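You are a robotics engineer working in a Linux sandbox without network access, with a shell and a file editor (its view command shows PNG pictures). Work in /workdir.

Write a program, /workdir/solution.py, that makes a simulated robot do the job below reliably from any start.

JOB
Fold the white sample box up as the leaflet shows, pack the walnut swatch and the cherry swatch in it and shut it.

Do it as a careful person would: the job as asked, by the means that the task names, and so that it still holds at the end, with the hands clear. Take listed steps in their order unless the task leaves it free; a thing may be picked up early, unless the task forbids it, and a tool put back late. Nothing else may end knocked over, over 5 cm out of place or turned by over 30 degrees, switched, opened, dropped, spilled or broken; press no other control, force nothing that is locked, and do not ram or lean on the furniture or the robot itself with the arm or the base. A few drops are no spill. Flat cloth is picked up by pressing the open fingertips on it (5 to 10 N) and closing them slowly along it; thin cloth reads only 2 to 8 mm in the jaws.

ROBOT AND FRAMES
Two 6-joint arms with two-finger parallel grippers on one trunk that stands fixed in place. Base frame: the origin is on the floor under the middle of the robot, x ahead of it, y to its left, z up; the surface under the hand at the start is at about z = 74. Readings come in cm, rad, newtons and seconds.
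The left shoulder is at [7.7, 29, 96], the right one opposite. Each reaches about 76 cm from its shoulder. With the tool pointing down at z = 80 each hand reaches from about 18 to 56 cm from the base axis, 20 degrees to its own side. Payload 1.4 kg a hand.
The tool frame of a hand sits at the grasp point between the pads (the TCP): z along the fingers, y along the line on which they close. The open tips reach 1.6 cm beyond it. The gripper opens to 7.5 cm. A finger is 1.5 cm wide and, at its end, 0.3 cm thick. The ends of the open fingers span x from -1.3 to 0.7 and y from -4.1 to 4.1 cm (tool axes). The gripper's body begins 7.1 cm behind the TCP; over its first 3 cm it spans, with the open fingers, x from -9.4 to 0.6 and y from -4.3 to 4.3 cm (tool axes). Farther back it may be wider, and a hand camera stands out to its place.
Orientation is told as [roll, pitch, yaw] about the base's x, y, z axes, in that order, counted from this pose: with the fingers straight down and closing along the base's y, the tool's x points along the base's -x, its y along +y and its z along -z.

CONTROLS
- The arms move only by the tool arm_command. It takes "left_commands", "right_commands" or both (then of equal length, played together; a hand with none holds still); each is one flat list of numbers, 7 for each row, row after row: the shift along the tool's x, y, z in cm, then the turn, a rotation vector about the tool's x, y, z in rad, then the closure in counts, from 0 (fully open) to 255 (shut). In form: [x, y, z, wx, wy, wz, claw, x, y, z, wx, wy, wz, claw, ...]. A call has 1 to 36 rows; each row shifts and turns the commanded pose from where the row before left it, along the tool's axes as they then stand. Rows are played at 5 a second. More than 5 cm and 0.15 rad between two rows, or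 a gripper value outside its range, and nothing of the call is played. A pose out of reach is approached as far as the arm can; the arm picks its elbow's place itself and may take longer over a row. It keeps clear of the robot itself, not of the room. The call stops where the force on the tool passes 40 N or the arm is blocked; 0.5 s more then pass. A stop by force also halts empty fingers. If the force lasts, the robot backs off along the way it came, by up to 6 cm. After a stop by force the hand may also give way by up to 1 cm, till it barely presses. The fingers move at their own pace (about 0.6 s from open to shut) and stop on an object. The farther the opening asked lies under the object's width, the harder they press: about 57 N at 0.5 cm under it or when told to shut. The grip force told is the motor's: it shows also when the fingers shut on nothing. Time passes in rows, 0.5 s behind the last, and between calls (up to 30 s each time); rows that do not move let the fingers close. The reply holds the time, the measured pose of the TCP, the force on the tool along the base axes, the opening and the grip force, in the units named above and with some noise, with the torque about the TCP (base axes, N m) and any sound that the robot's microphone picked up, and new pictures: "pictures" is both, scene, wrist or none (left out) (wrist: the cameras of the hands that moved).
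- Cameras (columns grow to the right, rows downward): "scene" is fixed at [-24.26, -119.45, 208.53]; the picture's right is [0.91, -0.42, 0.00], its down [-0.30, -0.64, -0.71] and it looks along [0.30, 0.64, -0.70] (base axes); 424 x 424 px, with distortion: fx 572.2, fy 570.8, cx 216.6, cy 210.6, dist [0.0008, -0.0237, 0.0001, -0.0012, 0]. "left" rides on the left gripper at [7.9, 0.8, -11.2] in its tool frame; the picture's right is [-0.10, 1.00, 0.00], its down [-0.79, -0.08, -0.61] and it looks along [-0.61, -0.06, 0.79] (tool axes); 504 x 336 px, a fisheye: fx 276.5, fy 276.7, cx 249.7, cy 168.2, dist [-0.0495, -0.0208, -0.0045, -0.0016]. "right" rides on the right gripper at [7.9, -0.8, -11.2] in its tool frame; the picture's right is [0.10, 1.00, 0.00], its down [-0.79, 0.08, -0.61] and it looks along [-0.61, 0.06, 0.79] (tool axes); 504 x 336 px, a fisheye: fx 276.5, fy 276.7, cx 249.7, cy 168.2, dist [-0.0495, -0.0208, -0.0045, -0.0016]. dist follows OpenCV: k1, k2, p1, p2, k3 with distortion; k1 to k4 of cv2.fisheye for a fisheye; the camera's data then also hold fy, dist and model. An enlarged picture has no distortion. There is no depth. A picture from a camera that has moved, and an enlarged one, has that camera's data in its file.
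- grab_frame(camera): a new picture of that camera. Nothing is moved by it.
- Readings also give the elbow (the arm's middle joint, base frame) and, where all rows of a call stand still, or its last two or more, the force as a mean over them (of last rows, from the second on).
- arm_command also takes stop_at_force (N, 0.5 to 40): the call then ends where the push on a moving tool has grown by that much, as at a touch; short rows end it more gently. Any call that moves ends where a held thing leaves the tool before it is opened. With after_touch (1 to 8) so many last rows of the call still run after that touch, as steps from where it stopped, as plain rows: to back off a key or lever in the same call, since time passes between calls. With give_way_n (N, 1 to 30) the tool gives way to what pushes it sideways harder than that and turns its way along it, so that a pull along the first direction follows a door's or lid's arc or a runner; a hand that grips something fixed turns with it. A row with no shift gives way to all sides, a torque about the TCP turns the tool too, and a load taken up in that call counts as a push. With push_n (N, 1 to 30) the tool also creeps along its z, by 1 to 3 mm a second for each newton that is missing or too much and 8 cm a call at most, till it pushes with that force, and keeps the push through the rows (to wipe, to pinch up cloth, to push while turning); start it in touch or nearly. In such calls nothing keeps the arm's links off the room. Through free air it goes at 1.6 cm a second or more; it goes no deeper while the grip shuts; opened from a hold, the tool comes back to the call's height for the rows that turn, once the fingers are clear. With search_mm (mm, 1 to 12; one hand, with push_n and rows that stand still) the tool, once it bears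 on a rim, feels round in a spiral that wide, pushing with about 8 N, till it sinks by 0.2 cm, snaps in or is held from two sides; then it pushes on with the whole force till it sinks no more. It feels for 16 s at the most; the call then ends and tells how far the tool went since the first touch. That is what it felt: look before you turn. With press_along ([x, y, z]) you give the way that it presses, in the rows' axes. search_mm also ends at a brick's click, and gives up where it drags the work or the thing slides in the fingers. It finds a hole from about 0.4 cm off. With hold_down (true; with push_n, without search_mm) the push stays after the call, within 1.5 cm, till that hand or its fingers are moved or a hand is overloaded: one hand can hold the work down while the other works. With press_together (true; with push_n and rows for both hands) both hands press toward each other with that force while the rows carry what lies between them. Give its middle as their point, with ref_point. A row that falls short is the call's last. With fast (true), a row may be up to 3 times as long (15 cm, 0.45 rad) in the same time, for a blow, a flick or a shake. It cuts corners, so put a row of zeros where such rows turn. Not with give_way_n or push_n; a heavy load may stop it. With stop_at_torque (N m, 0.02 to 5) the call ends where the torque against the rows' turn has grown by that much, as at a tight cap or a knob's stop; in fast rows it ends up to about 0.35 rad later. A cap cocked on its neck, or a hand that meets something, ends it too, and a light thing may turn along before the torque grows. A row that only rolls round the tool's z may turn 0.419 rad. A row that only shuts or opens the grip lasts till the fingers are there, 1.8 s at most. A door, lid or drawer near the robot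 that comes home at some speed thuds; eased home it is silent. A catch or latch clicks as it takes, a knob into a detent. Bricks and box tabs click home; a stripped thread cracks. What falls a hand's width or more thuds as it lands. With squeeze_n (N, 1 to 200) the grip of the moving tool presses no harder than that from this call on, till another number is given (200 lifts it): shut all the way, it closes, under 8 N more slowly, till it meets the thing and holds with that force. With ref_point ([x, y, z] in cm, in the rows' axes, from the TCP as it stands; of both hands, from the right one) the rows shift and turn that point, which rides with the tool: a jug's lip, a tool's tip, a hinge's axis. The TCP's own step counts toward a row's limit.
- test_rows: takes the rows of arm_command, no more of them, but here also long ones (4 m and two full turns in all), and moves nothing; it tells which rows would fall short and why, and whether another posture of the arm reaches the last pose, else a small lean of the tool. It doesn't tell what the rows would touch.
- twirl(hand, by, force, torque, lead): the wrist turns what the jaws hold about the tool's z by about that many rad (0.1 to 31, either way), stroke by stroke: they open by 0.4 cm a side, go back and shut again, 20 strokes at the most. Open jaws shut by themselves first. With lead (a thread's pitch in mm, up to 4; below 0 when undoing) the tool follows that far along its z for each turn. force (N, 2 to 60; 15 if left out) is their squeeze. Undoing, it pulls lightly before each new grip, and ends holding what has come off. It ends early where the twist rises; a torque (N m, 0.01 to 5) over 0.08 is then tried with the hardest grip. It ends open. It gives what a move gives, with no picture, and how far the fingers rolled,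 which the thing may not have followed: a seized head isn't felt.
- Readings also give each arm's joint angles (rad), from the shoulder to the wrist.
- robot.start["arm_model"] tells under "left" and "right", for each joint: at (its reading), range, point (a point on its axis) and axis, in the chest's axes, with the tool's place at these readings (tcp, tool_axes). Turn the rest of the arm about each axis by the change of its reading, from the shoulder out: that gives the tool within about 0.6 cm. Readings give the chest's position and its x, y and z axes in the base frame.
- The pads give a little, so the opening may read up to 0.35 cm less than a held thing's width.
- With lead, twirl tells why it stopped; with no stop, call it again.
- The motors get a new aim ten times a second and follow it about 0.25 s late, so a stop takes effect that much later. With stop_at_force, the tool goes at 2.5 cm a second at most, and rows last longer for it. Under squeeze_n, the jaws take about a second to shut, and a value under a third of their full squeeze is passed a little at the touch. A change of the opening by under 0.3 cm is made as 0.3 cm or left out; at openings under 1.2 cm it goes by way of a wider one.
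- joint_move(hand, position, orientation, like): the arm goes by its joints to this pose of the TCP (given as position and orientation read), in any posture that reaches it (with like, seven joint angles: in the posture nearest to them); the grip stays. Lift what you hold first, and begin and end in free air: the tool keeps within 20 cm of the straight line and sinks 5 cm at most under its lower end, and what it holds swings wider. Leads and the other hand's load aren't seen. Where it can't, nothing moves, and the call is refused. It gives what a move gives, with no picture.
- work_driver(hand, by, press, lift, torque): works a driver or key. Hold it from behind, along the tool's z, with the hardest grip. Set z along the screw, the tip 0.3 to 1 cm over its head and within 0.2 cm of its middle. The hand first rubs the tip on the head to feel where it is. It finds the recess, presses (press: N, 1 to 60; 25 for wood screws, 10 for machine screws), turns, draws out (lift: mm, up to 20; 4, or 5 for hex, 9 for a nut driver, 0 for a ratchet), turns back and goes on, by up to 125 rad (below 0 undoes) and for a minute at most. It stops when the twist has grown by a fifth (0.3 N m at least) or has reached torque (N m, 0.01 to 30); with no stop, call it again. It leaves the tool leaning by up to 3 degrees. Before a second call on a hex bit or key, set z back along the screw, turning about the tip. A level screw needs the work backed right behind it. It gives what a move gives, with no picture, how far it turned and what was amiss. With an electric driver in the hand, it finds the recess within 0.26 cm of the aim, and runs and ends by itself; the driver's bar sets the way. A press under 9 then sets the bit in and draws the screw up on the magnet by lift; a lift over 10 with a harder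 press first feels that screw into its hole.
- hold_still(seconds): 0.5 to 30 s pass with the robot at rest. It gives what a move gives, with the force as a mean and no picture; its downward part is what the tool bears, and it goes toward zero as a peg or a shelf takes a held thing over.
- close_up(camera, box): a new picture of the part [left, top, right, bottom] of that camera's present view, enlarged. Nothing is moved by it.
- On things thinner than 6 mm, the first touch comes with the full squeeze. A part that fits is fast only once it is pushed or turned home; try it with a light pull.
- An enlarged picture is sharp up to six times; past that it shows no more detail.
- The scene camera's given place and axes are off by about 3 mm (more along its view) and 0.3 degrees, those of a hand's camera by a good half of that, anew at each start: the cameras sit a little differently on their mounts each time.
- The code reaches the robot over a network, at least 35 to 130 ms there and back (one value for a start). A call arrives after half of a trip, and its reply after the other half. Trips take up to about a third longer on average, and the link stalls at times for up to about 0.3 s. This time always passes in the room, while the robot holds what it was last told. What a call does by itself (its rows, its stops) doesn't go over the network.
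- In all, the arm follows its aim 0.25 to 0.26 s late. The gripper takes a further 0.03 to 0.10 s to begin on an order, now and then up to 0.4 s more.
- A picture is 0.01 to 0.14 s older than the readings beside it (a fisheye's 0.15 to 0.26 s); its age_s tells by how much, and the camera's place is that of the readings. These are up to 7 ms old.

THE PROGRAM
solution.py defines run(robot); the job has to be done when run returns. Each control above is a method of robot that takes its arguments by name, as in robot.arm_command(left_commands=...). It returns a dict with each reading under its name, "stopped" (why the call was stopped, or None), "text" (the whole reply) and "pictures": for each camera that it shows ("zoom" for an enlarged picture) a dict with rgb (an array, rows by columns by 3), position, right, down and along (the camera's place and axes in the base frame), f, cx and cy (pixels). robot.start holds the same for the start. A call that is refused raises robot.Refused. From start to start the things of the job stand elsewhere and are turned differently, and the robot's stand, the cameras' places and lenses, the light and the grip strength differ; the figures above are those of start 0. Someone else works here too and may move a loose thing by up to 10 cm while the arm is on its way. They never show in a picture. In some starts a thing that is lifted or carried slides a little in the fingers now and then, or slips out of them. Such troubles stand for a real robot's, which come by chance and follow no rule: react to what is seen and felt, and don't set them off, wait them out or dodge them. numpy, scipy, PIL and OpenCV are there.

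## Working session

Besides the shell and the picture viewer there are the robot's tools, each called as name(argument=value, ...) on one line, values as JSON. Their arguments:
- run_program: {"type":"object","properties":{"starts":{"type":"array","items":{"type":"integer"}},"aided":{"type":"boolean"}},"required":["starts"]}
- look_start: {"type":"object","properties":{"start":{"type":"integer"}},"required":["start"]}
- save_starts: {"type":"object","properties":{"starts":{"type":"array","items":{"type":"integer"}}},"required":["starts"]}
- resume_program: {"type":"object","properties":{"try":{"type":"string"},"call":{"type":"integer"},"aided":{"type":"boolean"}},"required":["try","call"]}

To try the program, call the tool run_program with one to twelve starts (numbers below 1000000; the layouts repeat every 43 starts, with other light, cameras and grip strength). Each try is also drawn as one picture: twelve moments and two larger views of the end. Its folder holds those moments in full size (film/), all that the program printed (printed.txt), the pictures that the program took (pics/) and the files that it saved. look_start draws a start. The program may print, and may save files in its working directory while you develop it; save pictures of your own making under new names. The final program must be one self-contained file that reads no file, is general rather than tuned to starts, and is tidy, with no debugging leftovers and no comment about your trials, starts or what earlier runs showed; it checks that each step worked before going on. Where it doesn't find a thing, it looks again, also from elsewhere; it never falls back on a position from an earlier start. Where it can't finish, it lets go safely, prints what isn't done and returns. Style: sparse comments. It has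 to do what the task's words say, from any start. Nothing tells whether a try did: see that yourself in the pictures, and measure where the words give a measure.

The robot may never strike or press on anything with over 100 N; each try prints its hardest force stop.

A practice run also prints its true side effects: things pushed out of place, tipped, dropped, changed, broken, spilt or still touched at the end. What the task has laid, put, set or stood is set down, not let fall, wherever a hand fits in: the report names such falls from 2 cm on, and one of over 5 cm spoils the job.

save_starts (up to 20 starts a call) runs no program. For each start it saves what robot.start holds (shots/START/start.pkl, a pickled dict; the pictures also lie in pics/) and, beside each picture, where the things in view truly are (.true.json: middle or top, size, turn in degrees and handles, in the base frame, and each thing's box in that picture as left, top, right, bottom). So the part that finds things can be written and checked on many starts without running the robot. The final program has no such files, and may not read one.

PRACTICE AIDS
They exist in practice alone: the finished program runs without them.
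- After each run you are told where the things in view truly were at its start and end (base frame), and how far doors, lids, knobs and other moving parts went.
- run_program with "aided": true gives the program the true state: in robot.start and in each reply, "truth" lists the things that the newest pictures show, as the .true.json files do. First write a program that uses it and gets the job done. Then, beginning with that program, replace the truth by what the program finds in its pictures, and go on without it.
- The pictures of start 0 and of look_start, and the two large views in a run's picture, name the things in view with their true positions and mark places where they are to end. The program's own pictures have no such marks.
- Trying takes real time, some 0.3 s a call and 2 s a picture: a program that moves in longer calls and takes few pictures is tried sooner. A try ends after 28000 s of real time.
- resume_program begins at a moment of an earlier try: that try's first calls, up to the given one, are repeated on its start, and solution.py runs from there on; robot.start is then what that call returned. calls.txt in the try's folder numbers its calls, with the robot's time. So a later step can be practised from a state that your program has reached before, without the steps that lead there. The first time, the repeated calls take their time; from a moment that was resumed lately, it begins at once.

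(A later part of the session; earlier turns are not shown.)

```bash
cd /workdir; cat src/30_see.py src/75_eyes.py
```

```text
# Pictures

class View:
    """An undistorted picture with its camera; what the robot itself hides is blanked out."""

    def __init__(self, picture, balls):
        self.rgb, self.f = picture['rgb'], picture['f']
        self.centre = np.array([picture['cx'], picture['cy']])
        self.eye = np.array(picture['position'], float)
        self.M = np.array([picture['right'], picture['down'], picture['along']], float).T
        soft = cv2.GaussianBlur(self.rgb, (0, 0), 1.5).astype(np.float32)
        top, low = soft.max(2), soft.min(2)
        dark = ((top < 0.45 * np.percentile(top, 90)) & (top - low < 0.25 * top + 6)).astype(np.uint8)
        square = np.ones((7, 7), np.uint8)
        dark = cv2.morphologyEx(dark, cv2.MORPH_OPEN, square)
        self.rays = unit(np.dstack([*(np.indices(top.shape)[::-1] - self.centre[:, None, None]), np.full(top.shape, self.f)]))
        for *middle, radius in balls:
            local = (middle - self.eye) @ self.M
            dark |= self.rays @ local > np.sqrt(max(local @ local - radius ** 2, 0))
        parts = cv2.connectedComponents(np.pad(cv2.dilate(dark, square), 1, constant_values=1))[1]
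        self.log = cv2.GaussianBlur(np.log(self.rgb.astype(np.float32) + 8), (0, 0), 0.7)
        lines = cv2.morphologyEx(self.log[..., 1], cv2.MORPH_BLACKHAT, np.ones((5, 5)))
        self.log[parts[1:-1, 1:-1] == parts[0, 0]] = np.nan
        self.tone = self.log[..., 2] - self.log[..., 0] - 0.6 * lines  # high on card, low on wood and on cut edges

    def blank_out(self, middle, half, R):
        corners, depth = self.project(middle + (np.array(list(product((-1, 1), repeat=3))) * (half + 0.4)) @ R.T)
        if depth.min() > 2:
            for image in (self.log, self.tone):
                cv2.fillConvexPoly(image, cv2.convexHull(corners.astype(np.int32)), [np.nan] * 3)

    def colours(self, points):
        """Log colours at an array of points of two dimensions."""
        return sample(self.log, np.clip(self.project(points)[0], -9, 9999))

    def project(self, points):
        local = (points - self.eye) @ self.M
        return self.f * local[..., :2] / np.maximum(local[..., 2:], 1e-3) + self.centre, local[..., 2]

    def slope(self, points, normals):
        """How far each point's image moves along its normal, per cm that the point moves."""
        local = (points - self.eye) @ self.M
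        depth = np.maximum(local[:, 2:], 1e-3)
        return np.column_stack([normals, -np.sum(normals * local[:, :2] / depth, 1)]) @ self.M.T * self.f / depth

    def borders(self, shape):
        """Border samples that show in the picture: index, point, pixel and the normal towards the brown side."""
        idx, face, brown = shape.seen(self.eye, 0.7 / self.f)
        P, out, up = shape.edge(idx, face)
        uv, depth = self.project(P)
        normal = unit(self.project(P + 0.05 * cross(up, out))[0] - uv)[:, ::-1] * [1, -1]
        normal *= np.sign(dot(normal, self.project(P + 0.05 * brown)[0] - uv))[:, None]
        ok = (depth > 4) & (uv > 3).all(1) & (uv < np.array(self.rgb.shape[1::-1]) - 3).all(1)
        return idx[ok], P[ok], uv[ok], normal[ok]

    def edges(self, uv, normal, reach):
        """Offset and strength of the likeliest fall from light to dark along each normal."""
        steps = np.arange(-np.ceil(reach.max()) - 1.5, np.ceil(reach.max()) + 1.6, 0.5)
        line = sample(self.tone, uv[:, None] + steps[None, :, None] * normal[:, None])
        fall = np.nan_to_num(line[:, :-4] - line[:, 4:])
        before, here, after, steps = fall[:, :-2], fall[:, 1:-1], fall[:, 2:], steps[3:-3]
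        peak = (here >= before) & (here > after) & (before > 0) & (after > 0) & (np.abs(steps) <= reach[:, None])
        score = np.where(peak, np.minimum(here, 0.2) * np.exp(-0.5 * (steps / reach[:, None]) ** 2), 0)
        best = np.arange(len(uv)), score.argmax(1)
        bend = np.minimum(before[best] - 2 * here[best] + after[best], -1e-6)
        return steps[best[1]] + 0.25 * (before[best] - after[best]) / bend, score[best] / 0.2


def sample(image, uv):
    return cv2.remap(image, np.asarray(uv, np.float32), None, cv2.INTER_LINEAR, borderValue=[np.nan] * 4)


class Tracker:
    """Kalman filter over the box's place, its creases, and each arm's joint offsets and camera mount."""
    SHIFT, TURN, FOLD = slice(0, 3), slice(3, 6), slice(6, 6 + len(NAMES))
    last = None  # the joint angles of the last picture

    def __init__(self, table):
        self.x = np.zeros(self.FOLD.stop + 36)
        self.x[2] = table
        arm = np.r_[rad([1, 1, 1, 1.5, 1.5, 2]), np.zeros(6), [0.15] * 3, rad([0.2] * 3)]
        self.C = np.diag(np.r_[2, 2, 0.2, 0, 0, 0.1, np.zeros(len(NAMES)), arm, arm] ** 2)

    def own(self, arm):
        """The states of an arm: joint offsets, their part that holds for one picture only, and the camera mount."""
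        return self.FOLD.stop + 18 * HANDS.index(arm.hand) + np.arange(18)

    def doubt(self, index, sigma, value=None):
        """Forget what is known of these states."""
        self.C[index, :], self.C[:, index] = 0, 0
        where = np.arange(len(self.x))[index]
        self.C[where, where] = np.square(sigma)
        if value is not None:
            self.x[index] = value

    @property
    def pose(self):
        return np.array([*self.x[:2], deg(self.x[5])])

    def put(self, pose, shift, degrees):
        self.doubt([0, 1, 5], [shift, shift, rad(degrees)], [*pose[:2], rad(pose[2])])

    def may_have_moved(self, shift, degrees):
        self.C[[0, 1, 5], [0, 1, 5]] += np.square([shift, shift, rad(degrees)])

    def expect(self, folds, sigma):
        for name, degrees in folds.items():
            self.doubt(self.FOLD.start + NAMES.index(name), rad(sigma), rad(degrees))

    def angle(self, name):
        return deg(self.x[self.FOLD][NAMES.index(name)])

    def shape(self, x=None):
        x = self.x.copy() if x is None else x
        return Shape(rv(x[3:6] * [1, 1, 0]) @ rv(x[5] * Z), x[:3], x[self.FOLD])

    def place(self, view, x):
        """Put the view's camera where the state says it is; returns the twists that would move it."""
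        own = x[self.own(view.arm)]
        p, R, points, axes = view.arm.fk(view.q + own[:6] + own[6:12])
        view.eye, view.M = p + R @ (view.mount[0] + own[12:15]), R @ rv(own[15:]) @ view.mount[1]
        joints = np.column_stack([axes, cross(points, axes)])
        return np.vstack([joints, joints, np.column_stack([np.zeros((3, 3)), R.T]),
                          np.column_stack([R.T, cross(view.eye, R.T)])])

    def jacobian(self, view, x, shape, idx, P, normal):
        twists = np.zeros((len(x), 6))
        twists[self.own(view.arm)] = -self.place(view, x)
        twists[self.SHIFT, 3:] = np.eye(3)
        twists[self.TURN] = np.column_stack([np.eye(3), cross(x[:3], np.eye(3))])
        hinges = np.einsum('nij,nj->ni', shape.R, HINGE)
        twists[self.FOLD] = np.column_stack([hinges, cross(np.einsum('nij,nj->ni', shape.R, CREASE) + shape.t, hinges)])
        slope = view.slope(P, normal)
        J = np.column_stack([cross(P, slope), slope]) @ twists.T
        J[:, self.FOLD] *= CARRIED[:, EDGE_PANEL[idx]].T
        return J, norm(slope, axis=1)

    def fitted(self, view, folds={}, pose=None, sigma=5):
        """A copy that has started from a guess and matched the blank's borders to a hand's picture.

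        Its found and missed count the border samples in sight that the picture does and does not bear out.
        """
        new = deepcopy(self)
        if not np.array_equal(view.q, self.last):
            new.doubt(self.own(view.arm)[6:12], rad(0.25), 0)
        new.expect(folds, sigma)
        new.last = view.q
        if pose is not None:
            new.put(pose, 0.7, 2)
        new.found = new.missed = 0
        x, C = new.x.copy(), new.C
        for share in (1, 0.7, 0.45, 0.25, 0.12, 0.05, 0, 0):
            shape = self.shape(x)
            self.place(view, x)
            idx, P, uv, normal = view.borders(shape)
            if len(idx) < 10:
                return new
            J, scale = self.jacobian(view, x, shape, idx, P, normal)
            noise = np.hypot(0.4, 0.05 * scale)
            wide = np.sqrt(np.sum(J @ (share ** 2 * new.C + C * (share < 0.3)) * J, 1))
            reach = np.minimum(2.5 * wide + 4 * noise, 45)
            offset, strength = view.edges(uv, normal, reach)
            rest, spread = offset, np.maximum(reach / 4, noise)
            for _ in range(4):
                weight = (strength > 0.25) / (8 * spread ** 2 + 8 * rest ** 2)
                A = J.T @ (weight[:, None] * J)
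                C = new.C @ np.linalg.inv(np.eye(len(x)) + A @ new.C)
                step = new.x - x + C @ (J.T @ (weight * offset) + A @ (x - new.x))
                rest = offset - J @ step
            x = x + step
        new.x, new.C = x, (C + C.T) / 2
        matched = ((strength > 0.25) & (np.abs(rest) < 2.5 * noise))[np.isfinite(sample(view.tone, uv[None])[0])]
        new.found, new.missed = matched.sum(), (~matched).sum()
        return new


# Looking

class Swatch:
    def __init__(self, pose, floor, shade):
        self.pose, self.floor, self.shade = pose, floor, shade

    @property
    def block(self):
        return np.array([*self.pose[:2], self.floor + SWATCH[2] / 2]), SWATCH / 2, turn(Z, self.pose[2])


def swatch_border(pose, floor):
    return oblong(*SWATCH[:2])[0] @ turn(Z, pose[2]).T + [*pose[:2], floor]


def evidence(box):
    return box.found - 1.5 * box.missed


def sound(box, odds=1.3):
    return box.found > 40 and box.found > odds * box.missed


class Eyes(Hands):
    fresh = False  # nothing has touched the box since it was last seen as a whole

    def fit(self, views, folds, pose=None):
        box = self.box.fitted(views[0], folds, pose)
        for view in views[1:]:
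            found, missed = box.found, box.missed
            box = box.fitted(view, {name: box.angle(name) for name in folds}, sigma=3)
            box.found, box.missed = box.found + found, box.missed + missed
        return box

    def match(self, views, guesses, reach=14):
        """The box fitted to pictures from each guess of its creases, and sought if it is not where it was."""
        fits = [self.fit(views, folds) for folds in guesses]
        best = max(fits, key=evidence)
        for i, folds in enumerate(guesses if reach and best.found < 2.5 * best.missed else ()):
            self.box.place(views[0], self.box.x)
            pose, _ = search(views[:1], box_rim(self.box.shape().folded(folds)), paler, self.box.pose, reach, 36, 0.4)
            moved = self.fit(views, folds, pose)
            if sound(moved) and evidence(moved) > max(evidence(fits[i]), 0) + 30:
                fits[i] = moved
        return fits

    def look(self, arm, folds={}, reach=14):
        self.view = self.snap(arm)
        box, = self.match([self.view], [folds], reach)
        self.trace_look(self.view, box, [folds])  # DEV
        if sound(box):
            self.adopt(box)
        self.box.place(self.view, self.box.x)
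        return box

    def wood(self, view):
        """The table's colour in a view."""
        grid = np.stack(np.meshgrid(np.arange(18., 80, 2), np.arange(-50., 50, 2), [self.table]), -1).reshape(-1, 3)
        colours = view.colours(grid[None, self.inland(grid) > 2])[0]
        tone = colours[:, 2] - colours[:, 0]
        return np.nanmedian(colours[tone <= np.nanpercentile(tone, 40)], 0)

    def suggest(self, view, box, guesses):
        """Angles of the guessed creases that put card where a view is white, and cut edges or table where it is brown."""
        names, starts, view = list(guesses[0]), np.array([list(folds.values()) for folds in guesses]), deepcopy(view)
        box.place(view, box.x)
        for swatch in self.swatches:
            view.blank_out(*swatch.block)
        shape, eye, moving = box.shape(), view.eye, CARRIED[[NAMES.index(name) for name in names]].any(0)
        rim = np.flatnonzero(moving[EDGE_PANEL])[::4]
        swept = np.vstack([shape.folded(dict(zip(names, angles))).edge(rim, 0 * rim)[0]
                           for angles in self.random.uniform(starts.min(0) - 15, starts.max(0) + 15, (60, len(names)))])
        within = np.zeros(view.tone.shape, np.uint8)
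        cv2.fillConvexPoly(within, cv2.convexHull(view.project(swept)[0].clip(-999, 1999).astype(np.int32)), 1)
        pixels = np.argwhere(cv2.dilate(within, np.ones((9, 9))) & np.isfinite(view.tone))
        chosen = tuple(self.random.permutation(pixels)[:9000].T)
        rays = view.rays[chosen] @ view.M.T
        area = (view.project(swept.mean(0))[1] / view.f) ** 2 * max(len(pixels) / 9000, 1)
        faces = view.colours(shape.edge(RIM, 0 * RIM)[0][None] * 0.8 + 0.2 * shape.t[0])[0]
        card, wood = np.nanpercentile(faces[:, 2] - faces[:, 0], 60), self.wood(view) @ [-1, 0, 1]
        brown = np.nan_to_num((card - view.tone) / max(card - wood, 0.15))
        brown = np.clip(1.6 * brown + cv2.morphologyEx(brown, cv2.MORPH_TOPHAT, np.ones((5, 5))) - 0.55, 0, 1)[chosen]
        ground = eye + rays * ((self.table - eye[2]) / np.minimum(rays[:, 2], -0.01))[:, None]
        leaflet = block_gap(with_radii(np.linspace(ground, (ground + eye) / 2, 8, axis=1), 0), *self.things['leaflet'])
        bare = (1 - brown) * (self.inland(ground) > 1) * (ground[:, 0] > 19) * (leaflet > 1.5)
        still = shape.cast(eye, rays, ~moving)

        def misfit(angles):
            first, cut = shape.folded(dict(zip(names, angles))).cast(eye, rays, moving, still)
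            return area * np.where(np.isinf(first), bare, np.abs(cut - brown)).sum()
        return [dict(zip(names, angles)) for angles in likeliest(misfit, starts, self.random)]

    def confirm(self, arm):
        """Check from where a hand is that the box still stands as planned with."""
        before = self.box.pose
        self.box.may_have_moved(0.3, 1)
        box = self.look(arm)
        if norm((self.box.pose - before) * [1, 1, 0.2]) > 2 or box.missed > max(box.found, 30) and not self.fresh:
            raise Trouble('the box is not where it was')

    def peer(self, target, tried, names=(), distance=27):
        """Bring a camera to a place apart from the tried ones where it sees a point and these creases; gives its arm."""
        shapes, choices = self.shapes(), []
        task = Task(shapes[0], gaze, product([target], distance + np.array([0, -5, 6]), range(-120, 121, 30), (0, 15, 30, 45)))
        task.room = np.min([card_room(task.steps, {0: shape}, ()) - 1 for shape in shapes], 0)
        eyes = task.steps.tcp[:, 0] + task.steps.R[:, 0] @ [7.9, 0, -11.2]
        merits = [(shapes[0].insight(eye, target, names) if names else 0) - abs(far - distance) / 8 - lean / 60
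                  - max(16 - shapes[0].gap(with_radii(eye[None], 0)), 0) / 3 - sum(max(3 - norm(eye - e) / 6, 0) for e in tried)
                  for eye, (_, far, _, lean) in zip(eyes, task.options)]
        for arm in self.arms.values():
            good, room, _ = self.rate(arm, task)
            for i in good[room > GOOD]:
                step, = task.way(shapes[0], task.options[i])
                choices.append((0.4 * norm(arm.solve(step)[0] - arm.q) - merits[i], i, arm.hand, step))
        for _, i, hand, step in sorted(choices)[:4]:
            tried.append(eyes[i])
            self.let_go(*self.arms.values())
            with suppress(Trouble):
                self.park(self.other(self.arms[hand]))
                self.reach(self.arms[hand], step, wait=2)
                return self.arms[hand]

    def locate(self, arm=None):
        """Find the box again: from where a hand is, else from better places."""
        self.box.may_have_moved(0.4, 1.5)
        self.fresh, tried = False, []
        if not arm or not sound(self.look(arm), 2.5):
            for distance in (27, 27, 33, 33, 33):
                if (arm := self.peer(self.box.shape().t[0], tried, distance=distance)) and sound(self.look(arm)):
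                    self.fresh = True
                    return
            raise Trouble('the box cannot be made out')

    def inspect(self, *guesses):
        """Find out where the box is and which guess of some creases holds, from as many places as it takes."""
        names, tried, self.fresh = list(guesses[0]), [], False
        guesses = self.doubts = [{name: folds[name] for name in names} for folds in guesses]
        scores = 25.0 * (np.arange(len(guesses)) == 0)
        self.box.expect({name: angle for name in NAMES if abs(angle := self.box.angle(name)) > 20}, 1.2)
        self.box.expect(guesses[0], 5)
        for attempt, distance in enumerate((27, 27, 27, 33, 33, 33)):
            shape = self.box.shape()
            middle = np.mean([shape.at(name, *np.mean(BLANK[name][3][0], 0)) for name in names], 0)
            if not (arm := self.peer(0.75 * middle + 0.25 * shape.t[0], tried, names, distance)):
                continue
            self.box.may_have_moved(0.4, 1.5)
            views = self.snap(arm), self.snap(arm, NARROW)
            fits = self.match(views, guesses)
            best = max(fits, key=evidence)
            if not sound(best, 10 if best.shape().differs(shape) else 5):
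                more = self.suggest(views[1], best, guesses)
                fits += [self.fit(views, folds, best.pose) for folds in more]
                guesses, scores = guesses + more, np.r_[scores, [scores.max() - 60] * len(more)]
            if sound(max(fits, key=evidence)):
                scores = scores + [evidence(box) for box in fits]
                order = np.argsort(-scores)[:6]
                fits, scores = [fits[i] for i in order], scores[order]
                guesses = [{name: box.angle(name) for name in names} for box in fits]
                lead = scores[0] - max((s for s, box in zip(scores, fits) if box.shape().differs(fits[0].shape())), default=-1e3)
                self.fresh = sound(fits[0])
                if self.fresh:
                    self.adopt(fits[0])
            self.trace_inspect(views, fits, scores, names)  # DEV
            if self.fresh and (lead > 60 and sound(fits[0], 3) or attempt >= 2):
                self.box.expect(guesses[0], 1.2)
                self.doubts = []
                return
        raise Trouble('the box cannot be made out')

    def survey(self):
        """Find the blank, the leaflet, the table's edges and the swatches."""
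        self.things['leaflet'] = leaflet_block([45, 0, 0], TABLE, 200)
        self.box.put([38, 10, 0], 20, 90)
        views = []
        for x, y, z, yaw, lean in ((30, 26, 104, -12, 38), (35, 14, 96, 70, 8), (33, 22, 97, 20, 25)):
            for arm in sorted(self.arms.values(), key=lambda arm: -arm.side * arm.where()[1]):
                if y < 20:
                    self.park(self.other(arm))
                R = down(arm.side * yaw, lean, arm.side * yaw)
                self.reach(arm, Step(np.array([x, arm.side * y, z]), R, ZERO), wait=2)
                views.append(self.snap(arm))
            fits = []
            for view in (view for view in views if view.arm.hand == 'left'):
                pose, _ = search([view], box_rim(self.box.shape()), paler, self.box.pose, 28, 180, 0.4)
                fits.append(self.box.fitted(view, pose=pose))
            if len(views) > 2 and max(map(evidence, fits)) > 120:
                break
        else:
            raise Trouble('the blank was not found')
        self.box.put(max(fits, key=evidence).pose, 2, 5)
        for view in views * 2:
            if sound(box := self.box.fitted(view)):
                self.adopt(box)
        for view in views:
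            self.box.place(view, self.box.x * ~np.isin(np.arange(len(self.box.x)), self.box.own(view.arm)[6:12]))
        shape = self.box.shape()
        self.top = table_outline(views, shape)
        pose, merit = search(views, leaflet_rim(self.table), paler, np.array([60, 15, 0]), 30, 45, 0.4,
                             lambda places: shape.gap(with_radii(places[:, None] + self.table * Z, 0)) > 2)
        self.things['leaflet'] = leaflet_block(pose, self.table, LEAFLET[0] if merit > 0.3 else 200)
        self.trace_survey(views, pose, merit)  # DEV
        self.find_swatches(views)

    def spot(self, view, pose, reach, floor):
        """The likeliest swatch near a pose in a view, apart from the known ones; None if there is none."""
        def allowed(places):
            apart = [block_gap(with_radii(places[:, None] + s.block[0] * Z, 0), *s.block) > 2 for s in self.swatches]
            return np.all([self.inland(places) > 1, places[:, 0] > 16, *apart], 0)

        for swatch in self.swatches:
            view.blank_out(*swatch.block)
        wood = self.wood(view)
        pose, _ = search([view], swatch_rim(floor, True), redder_than(wood), pose, reach, 90, 0.4, allowed)
        pose, merit = search([view], swatch_rim(floor), redder_than(wood), pose, 1.5, 12, 0.1)
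        self.trace_spot(view, pose, merit)  # DEV
        if merit > 0.62:
            points, out = swatch_rim(floor)(view, pose)
            inside = (points - 0.5 * out) @ turn(Z, pose[2]).T + [*pose[:2], 0]
            return Swatch(pose, floor, np.nanmedian((view.colours(inside[None]) - wood) @ [1, 0, -1]))

    def note(self, swatch):
        self.swatches.append(swatch)
        self.things[swatch] = swatch.block

    def forget(self, swatch):
        self.swatches.remove(swatch)
        del self.things[swatch]

    def review(self):
        """Look at each swatch from close by, so that their shades compare."""
        for swatch in list(self.swatches):
            self.forget(swatch)
            self.find_swatches(first=[swatch.pose[:2]])

    def find_swatches(self, views=(), first=()):
        """Look till both swatches are known."""
        def more():
            yield from sorted(views, key=lambda view: view.arm.side)
            for x, y in (*first, (52, -16), (30, -20), (48, 5), (45, -35), (28, 5), (40, 30), (62, -10), (25, -35)):
                if arm := self.peer(np.array([x, y, self.table]), [], distance=30):
                    self.look(arm)
                    yield self.view

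        views_left = more()
        while len(self.swatches) < 2:
            view = next(views_left, None)
            if view is None:
                raise Trouble('a swatch was not found')
            while len(self.swatches) < 2 and (swatch := self.spot(view, np.array([42, -5, 0]), 40, self.table)):
                self.note(swatch)
```

```bash
cd /workdir; cat dev/dbg.py lg3.sh tr.sh dev/full.py mk.sh dev/lk.py
```

```text
import pickle, os, sys, time, io
np.set_printoptions(precision=2, suppress=True, linewidth=170)
SHORT = {'left side': 'near side', 'right side': 'far side', 'left front ear': 'near front ear', 'right front ear': 'far front ear',
         'left back ear': 'near back ear', 'right back ear': 'far back ear', 'front wall': 'front', 'wall top': 'top', 'inner wall': 'inner',
         'back wall': 'back', 'lid': 'lid', 'lid flap': 'tuck', 'left lid wing': 'near wing', 'right lid wing': 'far wing'}
ABBR = {n: ''.join(w[0] for w in n.split()).upper() if ' ' in n else n for n in NAMES}
def truth(rep): return {t['name'].replace('white sample box ', ''): t for t in rep.get('truth', [])}
def true_angles(rep): return {SHORT[n]: t['now'] for n, t in truth(rep).items() if n in SHORT}
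def log(*a):
    with open('log.txt', 'a') as f: print(*a, file=f)
class Counted:
    def __init__(s, robot, n=0): s.r = robot; s.n = n; s.start = robot.start; s.Refused = robot.Refused
    def __getattr__(s, k):
        f = getattr(s.r, k)
        def g(*a, **kw):
            s.n += 1
            try: rep = f(*a, **kw)
            except s.Refused as e: log('   !! #%d REFUSED' % s.n, k, str(e)[:200]); raise
            if k != 'close_up':
                odd = [l for l in rep['text'].split('\n') if not l.startswith(('time_s', 'left_', 'right_', 'chest', 'left joints', 'right joints', 'stops so far'))]
                if odd: log('   !! #%d' % s.n, k, ' | '.join(odd)[:300])
            return rep
        return g
class Pk(pickle.Pickler):
    def persistent_id(s, o):
        if isinstance(o, type) and globals().get(o.__name__) is o and o.__name__ not in ('Counter', 'Rotation'): return o.__name__
        if isinstance(o, Counted): return 'ROBOT'
class Un(pickle.Unpickler):
    def persistent_load(s, n): return globals().get(n)
def dumps(o): b = io.BytesIO(); Pk(b).dump(o); return b.getvalue()
def load_all(path):
    out = []
    with open(path, 'rb') as f:
        while f.peek(1): out.append(Un(f).load())
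    return out
def local(c, p): s = c.box.shape(); return s.R[0].T @ (p - s.t[0])
def draw(view, box):
    box.place(view, box.x); im = view.rgb[..., ::-1].copy(); shape = box.shape()
    idx, P, uv, n = view.borders(shape); off, st = view.edges(uv, n, np.full(len(uv), 2.0))
    for p, s in zip(uv, st): cv2.circle(im, tuple(int(v * 16) for v in p), 14, (0, 200, 0) if s > 0.25 else (0, 0, 255), -1, cv2.LINE_AA, 4)
    return im
def revive(rec):
    """A view from a dumped record."""
    v = View(dict(rec['pic'], rgb=cv2.imdecode(rec['png'], 1)), rec['balls']); v.arm, v.q, v.mount = rec['arm'], rec['q'], rec['mount']; return v
class Dev(Job):
    verbose = 1; T = {}; dump = True
    def take(c, reply):
        Job.take(c, reply); c.T = c.T | true_angles(reply)
    def snap(c, arm, box=WIDE):
        view = Job.snap(c, arm, box); o = c.other(arm); p, R = read_pose(c.reply, arm.hand); M = R @ view.mount[1]
        view.rec = dict(n=c.robot.n, png=cv2.imencode('.png', view.rgb)[1], arm=deepcopy(arm), q=view.q, mount=view.mount, balls=o.balls(o.q)[len(HAND):], box=deepcopy(c.box), truth=truth(c.reply), T=c.T,
                        pic=dict(f=view.f, cx=view.centre[0], cy=view.centre[1], position=p + R @ view.mount[0], right=M[:, 0], down=M[:, 1], along=M[:, 2]))
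        return view
    def save(c, view, **more):
        if c.dump:
            with open('looks.pkl', 'ab') as f: f.write(dumps(view.rec | more))
    def err(c, box):
        t = truth(c.reply).get('white sample box')
        if not t: return '(%.1f %.1f %.0f)' % tuple(box.pose) + ' '.join('%s=%.0f' % (ABBR[k], box.angle(k)) for k in NAMES if abs(box.angle(k)) > 3 and not 86 < box.angle(k) < 94)
        e = box.pose - [*t['centre'][:2], t['yaw']]
        return 'err(%.1f %.1f %.0f) ' % (e[0], e[1], (e[2] + 180) % 360 - 180) + ' '.join('%s=%.0f/%.0f' % (ABBR[k], box.angle(k), v) for k, v in c.T.items() if abs(box.angle(k) - v) > 3)
    def trace_look(c, view, box, guesses):
        c.save(view, guesses=guesses, got=box); name = next(iter(guesses[0]), None)
        log('  #%d look %s %d/%d%s' % (c.robot.n, view.arm.hand[0], box.found, box.missed, '' if sound(box) else ' UNSOUND'), c.err(box))
    def trace_inspect(c, views, fits, scores, names):
        box = fits[0]; c.save(views[0], got=box, doubts=c.doubts); c.save(views[1], got=box, narrow=True)
        log('  #%d NARROW%s' % (c.robot.n, '' if sound(box) else ' UNSOUND'), ABBR[names[0]], np.round([box.angle(n) for n in names]), 'true', np.round([c.T.get(n, np.nan) for n in names]), 'eye', local(c, views[1].eye).round(),
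            ' '.join('%d/%d%s' % (f.found, f.missed, '*' * int(f.shape().differs(box.shape()))) for f in fits[:4]))
    def trace_survey(c, views, pose, merit):
        for v in views: c.save(v, survey=True)
        log('survey', c.box.pose, c.err(c.box), 'z %.2f' % c.table, 'leaflet', pose, '%.2f' % merit, 'table', c.top[0].min(0), c.top[0].max(0), [deg(a.offset).round(1) for a in c.arms.values()])
        for k, t in truth(c.robot.start).items():
            if 'swatch' in k or 'leaflet' in k: log('   true', k, t['centre'], t['yaw'])
    def trace_spot(c, view, pose, merit):
        ts = [t for k, t in truth(c.reply).items() if 'swatch' in k]; t = min(ts, key=lambda t: norm(t['centre'][:2] - pose[:2]), default=None)
        log('  #%d spot' % view.rec['n'], pose, '%.2f' % merit, t and (t['name'][:3], t['centre'], t['yaw'], t['tilt']))
    def trace_move(c, goal): log('#%d MOVE' % c.robot.n, c.box.pose, '->', goal)
    def trace_trouble(c, e): log('#%d TROUBLE' % c.robot.n, repr(e), c.state())
    def trace_plan(c, name, do, plan):
        log('#%d %s %s: %s %s merit %.2f help %s' % (c.robot.n, do.__name__.upper(), name, plan.arm.hand, plan.option, plan.merit, plan.help))
    def state(c):
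        t = truth(c.reply).get('white sample box')
        return 't=%.0f ' % c.reply['time_s'] + ' '.join('%s=%.0f' % (ABBR[k], c.T[k]) for k in NAMES if k in c.T and abs(c.T[k]) > 1.5) + ' ' + str(t and (*t['centre'], t['yaw'], t['tilt']))
    def trace_done(c):
        log('#%d = %s' % (c.robot.n, c.state()), '| est', c.err(c.box))
        if c.dump:
            os.makedirs('st', exist_ok=True); open('st/%d.pkl' % c.robot.n, 'wb').write(dumps({k: v for k, v in c.__dict__.items() if k != 'view'} | {'n': c.robot.n}))
    def trace(c, arm, step, lag):
        if not c.verbose: return
        B = c.box.shape().R[0]; _, _, pts, ax = arm.fk(arm.q); at = arm.where(step.point); W = np.array([70, 130, 100, 10, 10, 10]); t = truth(c.reply).get('white sample box')
        F = np.linalg.lstsq(cross(ax, at - pts) / W[:, None], (arm.aim - arm.reading) * SERVO / W, rcond=None)[0]
        ch = {k: v for k, v in c.T.items() if abs(v - c.__dict__.setdefault('shown', {}).get(k, 0)) > 1}; c.shown.update(ch)
        log('      #%d %s at %s lag %s F %s ff %s w%.1f' % (c.robot.n, arm.hand[0], local(c, at).round(1), (lag @ B).round(1), (F @ B).round(0), (step.force @ B).round(0), arm.width), ' '.join('%s=%.0f' % (ABBR[k], v) for k, v in ch.items()), t and (*t['centre'][:2], t['yaw']))
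    def carry(c, swatch, goals):
        log('#%d CARRY' % c.robot.n, swatch.pose, 'shade %.2f' % swatch.shade, '->', goals[0][0] if goals else None); out = Job.carry(c, swatch, goals); log('   to', out); return out
    def note(c, swatch): log('   note', swatch.pose, 'shade %.2f' % swatch.shade); Job.note(c, swatch)
    def nudge(c, swatch): log('   NUDGE'); return Job.nudge(c, swatch)
    def find_swatches(c, *a, **k): Job.find_swatches(c, *a, **k); c.trace_done()
    def slide(c, way, angle): log('  #%d slide' % c.robot.n, way, '%.0f' % angle); return Job.slide(c, way, angle)
    def stages(c):
        w = lambda lines, names: lambda: c.work(lines, names)
        return dict(survey=c.survey, clear=lambda: c.deliver(c.aside), inner=w(c.front_chores, ['inner']), sides=w(c.flap_chores, SIDES), ears=w(c.ear_chores, EARS), front=w(c.front_chores, ['front wall']),
                    wings=w(c.flap_chores, WINGS + ['tuck']), back=w(c.lid_chores, ['back wall']), pack=lambda: (c.review(), c.deliver(c.inside)), lid=w(c.lid_chores, ['lid']))
def restore(path, robot=None, cls=None):
    d = load_all(path)[0]; c = (cls or Dev).__new__(cls or Dev); c.__dict__.update(d); c.view = None
    if robot: c.robot = Counted(robot, d['n']); c.take(robot.start)
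    return c
def drive(c, first='survey', last='lid'):
    S = c.stages(); names = list(S); t0 = time.time()
    try:
        for k in names[names.index(first):names.index(last) + 1]: log('== %s (real %.0f s, cpu %.0f s)' % (k, time.time() - t0, time.process_time())); S[k]()
        log('FINISHED', c.state()); print('finished')
    except (Trouble, c.robot.Refused) as e:
        log('GAVE UP in', k, repr(e), c.state()); print('gave up in', k, e); c.withdraw()
    for arm in c.arms.values(): c.park(arm)
    log('END', c.state())
# very compact log: sh lg3.sh RUN [FROM [TO]]
awk -v from=${2:-0} -v to=${3:-99999} '{ if (match($0, /#[0-9]+/)) n = substr($0, RSTART + 1, RLENGTH - 1) + 0; if (n >= from && n <= to) print }' runs/$1/log.txt | grep -E '^#|!!|GAVE|NUDGE|UNSOUND|slide' | sed -E 's/np.float64//g; s/ help .*//; s/\| est err\([^)]*\)/|/; s/= t=[0-9]+/=/; s/, 0\) /) /; s/ merit / m/; s/arm_command //; s/  +/ /g; s/\(.(far|near) [a-z ]+., /(/; s/out of reach, approached as far as the arm can: row [0-9]+//' | cut -c1-${4:-130}
t () 
{ 
    awk -v from=$2 -v to=$3 '{ if (match($0, /#[0-9]+/)) n = substr($0, RSTART + 1, RLENGTH - 1) + 0; if (n >= from && n <= to) print }' runs/$1/log.txt | sed -E 's/np.float64//g; s/  +/ /g; s/\. / /g; s/\.\]/]/g; s/\[ /[/g; s/-0 /0 /g' | cut -c1-${4:-135}
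}
t "$@"
def run(robot): drive(Dev(Counted(robot)))
cat src/[0-8]*.py dev/dbg.py "$@" > solution.py
# python3 - RUN N... < dev/lk.py : pictures of these looks with the fit
exec(open('dev/env.py').read())
R={r['n']:r for r in load_all(glob.glob('runs/%s/looks.pkl'%sys.argv[1])[0])}
ims=[]
for n in sys.argv[2:]:
    r=R[int(n.rstrip('f'))]; v=revive(r)
    im=draw(v,r.get('got',r['box'])) if n.endswith('f') else v.rgb[...,::-1].copy()
    cv2.putText(im,n,(5,20),0,0.6,(0,255,255),2); ims.append(im)
k=min(3,len(ims)); ims+=[0*ims[0]]*(-len(ims)%k)
cv2.imwrite('view/a.png',np.vstack([np.hstack(ims[i:i+k]) for i in range(0,len(ims),k)]))
```

```bash
cd /workdir; for s in 7 8 10 12 13; do echo "=== $s"; n=$(grep -n "== lid" runs/068_start$s/log.txt | cut -d: -f1); tail -n +$n runs/068_start$s/log.txt | grep -E '^#|!!|GAVE|FINI' | sed -E 's/np.float64//g; s/\| est err\([^)]*\)/|/; s/= t=[0-9]+/=/; s/front=[0-9]+ top=[0-9]+ inner=[0-9]+//; s/F[SFB]E?=[0-9]+ //g; s/N[SFB]E?=[0-9]+ //g; s/  +/ /g' | cut -c1-170 | head -12; done
```

```text
=== 7
#888 SHUT lid: left (0, -30, 55, True) merit 1.25 help (0, -1, 0)
#940 = back=50 lid=45 tuck=62 FW=92 NW=90 (36.5, -18.4, 74.1, -19.0, 0) | front=86/89 top=87/92 inner=91/88
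#940 SHUT lid: left (0, -30, 55, True) merit 1.43 help (0, -1, 0)
 !! #971 arm_command stopped in row 3 (left hand): the force on the tool passed its limit at 41 N (the readings are from after the stop); the commanded pose is now the me
#992 = back=51 lid=43 tuck=88 FW=89 NW=89 (37.9, -21.4, 74.1, -22.0, 0) | top=87/92 inner=91/88 lid=46/43 tuck=80/88 FW=93/89
#992 SHUT lid: left (-3, -30, 48, True) merit 0.19 help (0, -1, 0)
 !! #1025 arm_command stopped in row 2 (left hand): the force on the tool passed its limit at 40 N (the readings are from after the stop); the commanded pose is now the m
#1046 = back=50 lid=44 tuck=90 FW=90 NW=90 (39.3, -25.6, 74.1, -6.0, 0) | top=87/91 inner=91/88 tuck=82/90
#1046 SHUT lid: left (-3, -30, 55, True) merit 0.81 help (0, -1, 0)
#1097 = back=51 lid=43 tuck=90 FW=90 NW=90 (41.5, -29.1, 74.1, 14.0, 0) | top=87/91 tuck=83/90
#1097 TROUBLE Trouble('there is no place for the box where both hands reach it') t=1669 back=51 lid=43 tuck=90 FW=90 NW=90 (41.5, -29.1, 74.1, 14.0, 0)
#1101 = back=51 lid=43 tuck=90 FW=90 NW=90 (41.5, -29.1, 74.1, 14.0, 0) | top=87/91 lid=47/43 tuck=83/90
=== 8
#860 SHUT lid: left (3, -60, 55, True) merit 1.12 help (0, -1, 28)
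#918 = back=46 lid=30 tuck=54 FW=50 NW=89 (49.7, -7.0, 74.1, 27.0, 0) | NFE=86/90 tuck=48/54 lid=57/30 back=117/46 FS=93/89 FW=92/50
#918 PRESS_FLUSH lid: right (0, -1, 14) merit 1.50 help None
#935 = back=46 lid=30 tuck=54 FW=50 NW=89 (49.7, -7.0, 74.1, 27.0, 0) | NFE=86/90 FW=92/50
#935 SHUT lid: left (0, -60, 55, True) merit 0.93 help (-3, -1, 28)
#991 = back=48 lid=34 tuck=54 FW=50 NW=89 (51.1, -10.1, 74.1, 33.0, 0) | NFE=86/90 tuck=83/54 lid=15/34 back=73/48 FW=92/50
#991 SHUT lid: left (3, -90, 55, True) merit 0.98 help (-3, -1, 28)
#1045 = back=16 lid=24 tuck=53 FW=49 NW=89 (51.3, -11.6, 74.1, 40.0, 0) | NFE=86/90 tuck=57/53 lid=15/24 back=23/16 FW=92/49
#1045 MOVE [ 50.65 -11.84 39.13] -> [43. 18. 39.13]
#1045 TROUBLE Trouble('the box is out of reach') t=1659 back=16 lid=24 tuck=53 FW=49 NW=89 (51.3, -11.6, 74.1, 40.0, 0)
#1049 = back=16 lid=24 tuck=53 FW=49 NW=89 (51.3, -11.6, 74.1, 40.0, 0) | NFE=86/90 tuck=57/53 lid=15/24 back=23/16 FW=92/49
#1049 MOVE [ 50.77 -12.09 38.93] -> [43. 18. 38.93]
=== 10
#1018 SHUT lid: left (0, -30, 55, True) merit 1.20 help (0, -1, -14)
#1065 = back=66 lid=54 tuck=65 FW=92 NW=90 (32.6, -15.3, 74.1, -20.0, 0) | NFE=86/90 back=70/66 top=59/92 inner=101/87 FBE=86/90 lid=51/54 tuck=73/65
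#1065 SHUT lid: left (0, -30, 55, True) merit 1.20 help (0, -1, -14)
#1113 = back=50 lid=47 tuck=66 FW=91 NW=90 (30.7, -17.2, 74.1, -22.0, 0) | NFE=86/90 top=59/92 inner=101/87 lid=50/47
#1113 SHUT lid: left (-3, -30, 48, True) merit 0.95 help (3, -1, -14)
 !! #1138 arm_command right hand out of reach, approached as far as the arm can: row 1 (row 1: the arm would meet the other arm; short by 0.7 cm and 0.017 rad)
 !! #1139 arm_command right hand out of reach, approached as far as the arm can: row 1 (row 1: the arm would meet the other arm; short by 0.8 cm and 0.035 rad)
 !! #1140 arm_command right hand out of reach, approached as far as the arm can: row 1 (row 1: the arm would meet the other arm; short by 1.3 cm and 0.035 rad)
#1140 TROUBLE Trouble('an arm was stopped') t=1728 back=74 lid=58 tuck=143 FW=86 NW=86 (32.6, -19.2, 74.1, -2.0, 0)
 !! #1143 REFUSED joint_move it found no way there; nothing moved
#1164 = back=46 lid=44 tuck=99 FW=86 NW=86 (41.4, -17.4, 74.1, 55.0, 0) | NFE=86/90 back=91/46 top=58/92 inner=101/88 NW=90/86 FBE=87/91 lid=89/44 tuck=16/99 FW=93/86
FINISHED t=1796 back=46 lid=44 tuck=99 FW=86 NW=86 (41.4, -17.4, 74.1, 55.0, 0)
=== 12
#717 SHUT lid: left (0, -60, 55, True) merit 1.24 help (-3, -1, 28)
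#774 = back=47 lid=23 tuck=85 FW=74 NW=90 (47.6, -14.4, 74.1, 4.0, 0) | top=87/92 inner=91/87 FW=87/74
#774 SHUT lid: left (-3, -30, 55, True) merit 1.12 help (0, -1, 14)
 !! #798 arm_command right hand out of reach, approached as far as the arm can: row 1 (row 1: the arm would meet the other arm; short by 0.5 cm and 0.017 rad)
 !! #799 arm_command right hand out of reach, approached as far as the arm can: row 1 (row 1: the arm would meet the other arm; short by 1.6 cm and 0.035 rad)
#799 TROUBLE Trouble('an arm was stopped') t=1311 back=77 lid=52 tuck=135 FW=78 NW=90 (48.9, -14.3, 74.1, 12.0, 0)
 !! #802 REFUSED joint_move it found no way there; nothing moved
GAVE UP in lid Trouble('the box cannot be made out') t=1392 back=42 lid=28 tuck=96 FW=79 NW=90 (53.4, -11.5, 74.1, 57.0, 0)
=== 13
#788 SHUT lid: left (0, -30, 55, True) merit 1.24 help (0, -1, 0)
#836 = back=50 lid=45 tuck=63 FW=92 NW=90 (34.5, -15.0, 74.1, -14.0, 0) | top=87/93 NW=94/90 inner=91/86 NFE=82/90
#836 SHUT lid: left (0, -30, 55, True) merit 1.50 help (0, -1, 0)
 !! #856 arm_command stopped in row 1 (left hand): the arm was blocked; the commanded pose is now the measured one
#856 TROUBLE Trouble('an arm was stopped') t=1424 back=79 lid=60 tuck=62 FW=92 NW=92 (34.7, -16.1, 74.1, -18.0, 0)
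#864 = back=50 lid=45 tuck=62 FW=92 NW=92 (34.8, -16.1, 74.1, -18.0, 0) | top=87/92 inner=91/87 NFE=82/90
#864 SHUT lid: left (0, -30, 48, True) merit 1.37 help (0, -1, 0)
#930 TROUBLE Trouble('the box cannot be made out') t=1562 back=18 lid=33 tuck=77 FW=89 NW=90 (29.7, -30.5, 74.1, -23.0, 0)
#955 = back=18 lid=33 tuck=77 FW=89 NW=90 (29.7, -30.5, 74.1, -23.0, 0) | back=31/18 FS=88/91 lid=20/33 FW=92/89 top=87/92 inner=91/87 NFE=82/90
#955 TROUBLE Trouble('there is no place for the box where both hands reach it') t=1646 back=18 lid=33 tuck=77 FW=89 NW=90 (29.7, -30.5, 74.1, -23.0, 0)
#959 = back=18 lid=33 tuck=77 FW=89 NW=90 (29.7, -30.5, 74.1, -23.0, 0) | back=30/18 FS=88/91 lid=20/33 FW=92/89 top=87/92 inner=91/87 NFE=82/90 tuck=81/77
#959 TROUBLE Trouble('there is no place for the box where both hands reach it') t=1661 back=18 lid=33 tuck=77 FW=89 NW=90 (29.7, -30.5, 74.1, -23.0, 0)
```

```bash
cd /workdir; bash tr.sh 068_start13 788 836 150; echo; bash tr.sh 068_start7 900 940 150 | grep -v " l at"
```

```text
 #788 look r 49/22 err(0.8 0.2 0) top=87/93 NW=94/90 inner=91/86 NFE=82/90
 #788 spot [39.45 -14.05 78.67] 0.90 ('che', [38.4, -14.6, 75.1], 78.0, 0)
 note [39.45 -14.05 78.67] shade 0.31
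 to [39.45 -14.07]
#788 = t=1340 front=89 top=93 inner=86 back=34 tuck=52 FS=90 FFE=90 FBE=90 FW=92 NS=90 NFE=90 NBE=90 NW=90 (34.8, -14.3, 74.1, -14.0, 0) | est err(0.8
== lid (real 2411 s, cpu 235 s)
#788 SHUT lid: left (0, -30, 55, True) merit 1.24 help (0, -1, 0)
 #790 look r 222/75 err(0.9 0.3 -0) top=87/93 NW=94/90 inner=91/86 NFE=82/90
 #797 look l 328/91 err(0.7 0.2 0) top=87/93 NW=94/90 inner=91/86 NFE=82/90
 #799 l at [-0.2 23.4 7.4] lag [0.2 -0.3 0.8] F [1 -1 0] ff [0 0 0] w0.0 back=34 lid=0 (34.8, -14.3, -14.0)
 #800 l at [0 20.3 11.5] lag [0 -0.1 0.3] F [0 -1 0] ff [0 0 0] w0.0 back=46 (34.7, -14.3, -14.0)
 #801 l at [-0.1 16.5 14.6] lag [0.1 0.2 -0.1] F [-1 0 -0] ff [0 -1 0] w0.0 back=61 lid=3 (34.7, -14.3, -14.0)
 #802 l at [-0.4 12.4 16 ] lag [0.4 0.2 0.3] F [0 0 0] ff [0 -1 0] w0.0 back=74 lid=5 (34.7, -14.3, -14.0)
 #803 l at [-0.2 8.1 17.1] lag [0.2 0 -0.2] F [0 0 0] ff [0 -1 -0] w0.0 back=87 lid=6 (34.6, -14.6, -14.0)
 #804 l at [0 4.9 16.3] lag [0 -0.2 -0.4] F [0 -1 -1] ff [0 -1 -0] w0.0 back=90 lid=15 (34.6, -14.7, -14.0)
 #805 l at [0 2.8 13.9] lag [0 0 -0.5] F [0 -2 -2] ff [0 -1 -1] w0.0 lid=31 (34.6, -14.7, -14.0)
 #806 l at [0.3 1.3 11.7] lag [-0.3 0.4 -1 ] F [0 -1 -3] ff [0 -1 -1] w0.0 lid=45 (34.6, -14.7, -14.0)
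 #807 l at [0.3 0.8 9.2] lag [-0.3 0.4 -0.7] F [0 -1 -3] ff [0 -1 -2] w0.0 lid=60 (34.6, -14.7, -14.0)
 #809 look r 118/28 err(0.9 0.4 1) top=87/93 NW=94/90 inner=91/86 NFE=82/90
 #812 r at [0.2 -7.8 11.3] lag [-0.2 0 -0.4] F [0 0 -3] ff [0 0 -1] w7.5 (34.6, -14.7, -14.0)
 #813 r at [0.1 -7.9 9.3] lag [-0.1 -0.4 -0.3] F [0 1 -3] ff [0 1 -1] w7.5 lid=66 tuck=60 (34.6, -14.5, -14.0)
 #818 r at [0 -7.8 9 ] lag [0 -0.3 -0.3] F [0 1 -2] ff [0 1 -1] w7.5 lid=67 tuck=64 (34.5, -14.6, -14.0)
 #818 l at [-0.3 8.7 3.6] lag [0.3 -0.2 -0.1] F [0 -2 -1] ff [0 -1 0] w0.0 (34.5, -14.6, -14.0)
 #819 r at [0 -7.8 8.4] lag [0 -0.1 -0.2] F [0 2 -2] ff [0 2 -1] w7.5 tuck=70 (34.5, -14.6, -14.0)
 #819 l at [-0.1 8.5 3.7] lag [0.1 0 -0.2] F [0 -3 -1] ff [0 -2 0] w0.0 (34.5, -14.6, -14.0)
 #820 r at [0 -7.4 7.9] lag [0 -0.1 -0.1] F [0 2 -2] ff [0 3 -1] w7.5 tuck=83 (34.5, -14.6, -14.0)
 #820 l at [-0.1 8.6 3.7] lag [0.1 -0.1 -0.2] F [0 -4 -1] ff [0 -3 0] w0.0 (34.5, -14.6, -14.0)
 #821 r at [0 -7.1 7.5] lag [0 0 0] F [0 3 -1] ff [0 4 -1] w7.5 lid=69 tuck=92 (34.5, -14.6, -14.0)
 #821 l at [-0.1 8.6 3.7] lag [0.1 -0.1 -0.2] F [0 -5 -1] ff [0 -4 -0] w0.0 (34.5, -14.6, -14.0)
 #822 r at [0 -6.6 7.4] lag [0 -0.1 0 ] F [0 4 -1] ff [0 5 -2] w7.5 tuck=104 (34.5, -14.6, -14.0)
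 #822 l at [-0.1 8.6 3.7] lag [0.1 -0.1 -0.2] F [0 -6 -1] ff [0 -5 -0] w0.0 (34.5, -14.6, -14.0)
 #823 r at [0 -6.2 7.3] lag [0 -0.3 0 ] F [0 4 -1] ff [0 5 -2] w7.5 tuck=112 (34.5, -14.6, -14.0)
 #823 l at [0 8.6 3.7] lag [0 -0.1 -0.2] F [0 -7 -2] ff [0 -5 0] w0.0 (34.5, -14.6, -14.0)
 #824 r at [0.1 -6.1 6.7] lag [-0.1 -0.5 -0.4] F [0 4 -4] ff [0 5 -2] w7.5 lid=72 tuck=117 (34.5, -14.7, -14.0)
 #824 l at [0 8.5 3.8] lag [0 0 -0.3] F [0 -6 -2] ff [0 -5 0] w0.0 (34.5, -14.7, -14.0)
 #825 r at [0 -6.3 5 ] lag [0 -0.5 0.1] F [0 4 -4] ff [0 5 -4] w7.5 lid=78 tuck=115 (34.5, -14.7, -14.0)
 #825 l at [0 8.5 3.8] lag [0 0 -0.3] F [0 -6 -2] ff [0 -5 -0] w0.0 (34.5, -14.7, -14.0)
 #826 r at [0 -6.6 4.7] lag [0 -0.3 0.2] F [0 2 -3] ff [0 5 -6] w7.5 back=89 lid=81 tuck=110 (34.6, -14.7, -14.0)
 #826 l at [0 8.6 3.7] lag [0 -0.1 -0.2] F [0 -6 -1] ff [0 -5 0] w0.0 (34.6, -14.7, -14.0)
 #827 r at [0.1 0.9 6.5] lag [-0.1 -0.6 -0.5] F [0 -2 -7] ff [0 0 -5] w7.5 back=90 lid=76 (34.6, -14.7, -14.0)
 #827 l at [0 8.6 3.4] lag [0 -0.1 0.1] F [0 -1 -0] ff [0 0 0] w0.0 (34.6, -14.7, -14.0)
 #828 r at [0.1 1.2 6.5] lag [-0.1 -1.3 -1.1] F [1 -2 -14] ff [0 0 -8] w7.5 back=87 lid=79 (34.6, -14.7, -14.0)
 #828 l at [0 8.6 3.4] lag [0 -0.1 0.1] F [0 -1 0] ff [0 0 0] w0.0 (34.6, -14.7, -14.0)
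 #829 r at [0.2 1.3 6.7] lag [-0.2 -1.7 -1.7] F [1 -3 -18] ff [0 0 -10] w7.5 back=86 FBE=89 (34.6, -14.7, -14.0)
 #829 l at [0.1 8.7 3.4] lag [-0.1 -0.2 0.1] F [0 -1 0] ff [0 0 0] w0.0 (34.6, -14.7, -14.0)
 #830 r at [0.1 1.3 6.7] lag [-0.1 -1.7 -1.7] F [1 -4 -19] ff [0 0 -11] w7.5 (34.6, -14.8, -14.0)
 #830 l at [0.1 8.7 3.4] lag [-0.1 -0.2 0.1] F [0 -1 0] ff [0 0 0] w0.0 (34.6, -14.8, -14.0)
 #836 NARROW back [52 43 62] true [50 45 63] eye [-2 1 31] 483/95 476/102 314/109* 383/189*
#836 = t=1398 front=89 top=93 inner=86 back=50 lid=45 tuck=63 FS=90 FFE=90 FBE=89 FW=92 NS=90 NFE=90 NBE=90 NW=90 (34.5, -15.0, 74.1, -14.0, 0) | est 
#836 SHUT lid: left (0, -30, 55, True) merit 1.50 help (0, -1, 0)

 #907 look r 113/11 err(0.3 -0.1 -0) top=87/92 NBE=86/90 inner=91/88
 #913 r at [0.3 -7.7 10.5] lag [-0.3 -0.3 -0.3] F [0 0 -2] ff [0 0 -1] w7.5 (36.6, -18.1, -18.0)
 #914 r at [0.3 -7.9 9.2] lag [-0.3 -0.4 -0.3] F [0 1 -4] ff [0 1 -1] w7.5 lid=67 tuck=58 (36.6, -18.0, -18.0)
 #918 r at [0.2 -7.8 8.9] lag [-0.2 -0.3 -0.3] F [0 2 -3] ff [0 1 -1] w7.5 back=89 lid=68 tuck=65 (36.5, -18.2, -19.0)
 #919 r at [0.2 -7.7 8.5] lag [-0.2 -0.2 -0.2] F [0 2 -4] ff [0 2 -1] w7.5 tuck=72 (36.5, -18.2, -19.0)
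 #920 r at [0.2 -7.4 8 ] lag [-0.2 -0.1 -0.2] F [0 3 -4] ff [0 3 -1] w7.5 tuck=83 (36.5, -18.3, -19.0)
 #921 r at [0.2 -6.9 7.7] lag [-0.2 -0.2 -0.1] F [0 4 -3] ff [0 4 -1] w7.5 back=90 tuck=97 (36.5, -18.3, -19.0)
 #922 r at [0.2 -6.5 7.3] lag [-0.2 -0.2 0 ] F [0 4 -2] ff [0 5 -2] w7.5 lid=70 tuck=107 (36.5, -18.3, -19.0)
 #923 r at [0.1 -6.3 7.3] lag [-0.1 -0.2 -0.1] F [-1 5 -1] ff [0 5 -2] w7.5 tuck=114 (36.5, -18.3, -19.0)
 #924 r at [0.2 -6.3 6.4] lag [-0.2 -0.3 -0.1] F [0 5 -3] ff [0 5 -2] w7.5 lid=74 tuck=117 (36.5, -18.3, -19.0)
 #925 r at [0.2 -6.5 5.1] lag [-0.2 -0.3 0.1] F [0 4 -4] ff [0 5 -4] w7.5 lid=79 tuck=115 (36.5, -18.3, -19.0)
 #926 r at [0.2 -6.6 4.7] lag [-0.2 -0.3 0.2] F [0 3 -3] ff [0 5 -6] w7.5 back=88 lid=83 tuck=109 (36.5, -18.3, -19.0)
 #927 r at [0.1 1 6.4] lag [-0.1 -0.7 -0.4] F [0 -2 -6] ff [0 0 -5] w7.5 lid=80 (36.5, -18.3, -19.0)
 #928 r at [0.1 1 6.4] lag [-0.1 -1.1 -1 ] F [0 -2 -14] ff [0 0 -8] w7.5 (36.5, -18.3, -19.0)
 #929 r at [0.2 1.2 6.6] lag [-0.2 -1.6 -1.6] F [1 -2 -18] ff [0 0 -10] w7.5 back=86 (36.5, -18.3, -19.0)
 #930 r at [0.2 1.2 6.6] lag [-0.2 -1.6 -1.6] F [1 -4 -19] ff [0 0 -11] w7.5 (36.5, -18.3, -19.0)
 #936 NARROW back [67 51 63] true [64 54 62] eye [-3 0 30] 205/13 199/22 199/33* 150/129*
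 #940 NARROW back [52 45 61] true [50 45 62] eye [-15 18 26] 470/125 474/128 454/154 400/179
#940 = t=1478 front=89 top=92 inner=88 back=50 lid=45 tuck=62 FS=89 FFE=90 FBE=89 FW=92 NS=89 NFE=90 NBE=88 NW=90 (36.5, -18.4, 74.1, -19.0, 0) | est 
#940 SHUT lid: left (0, -30, 55, True) merit 1.43 help (0, -1, 0)
```

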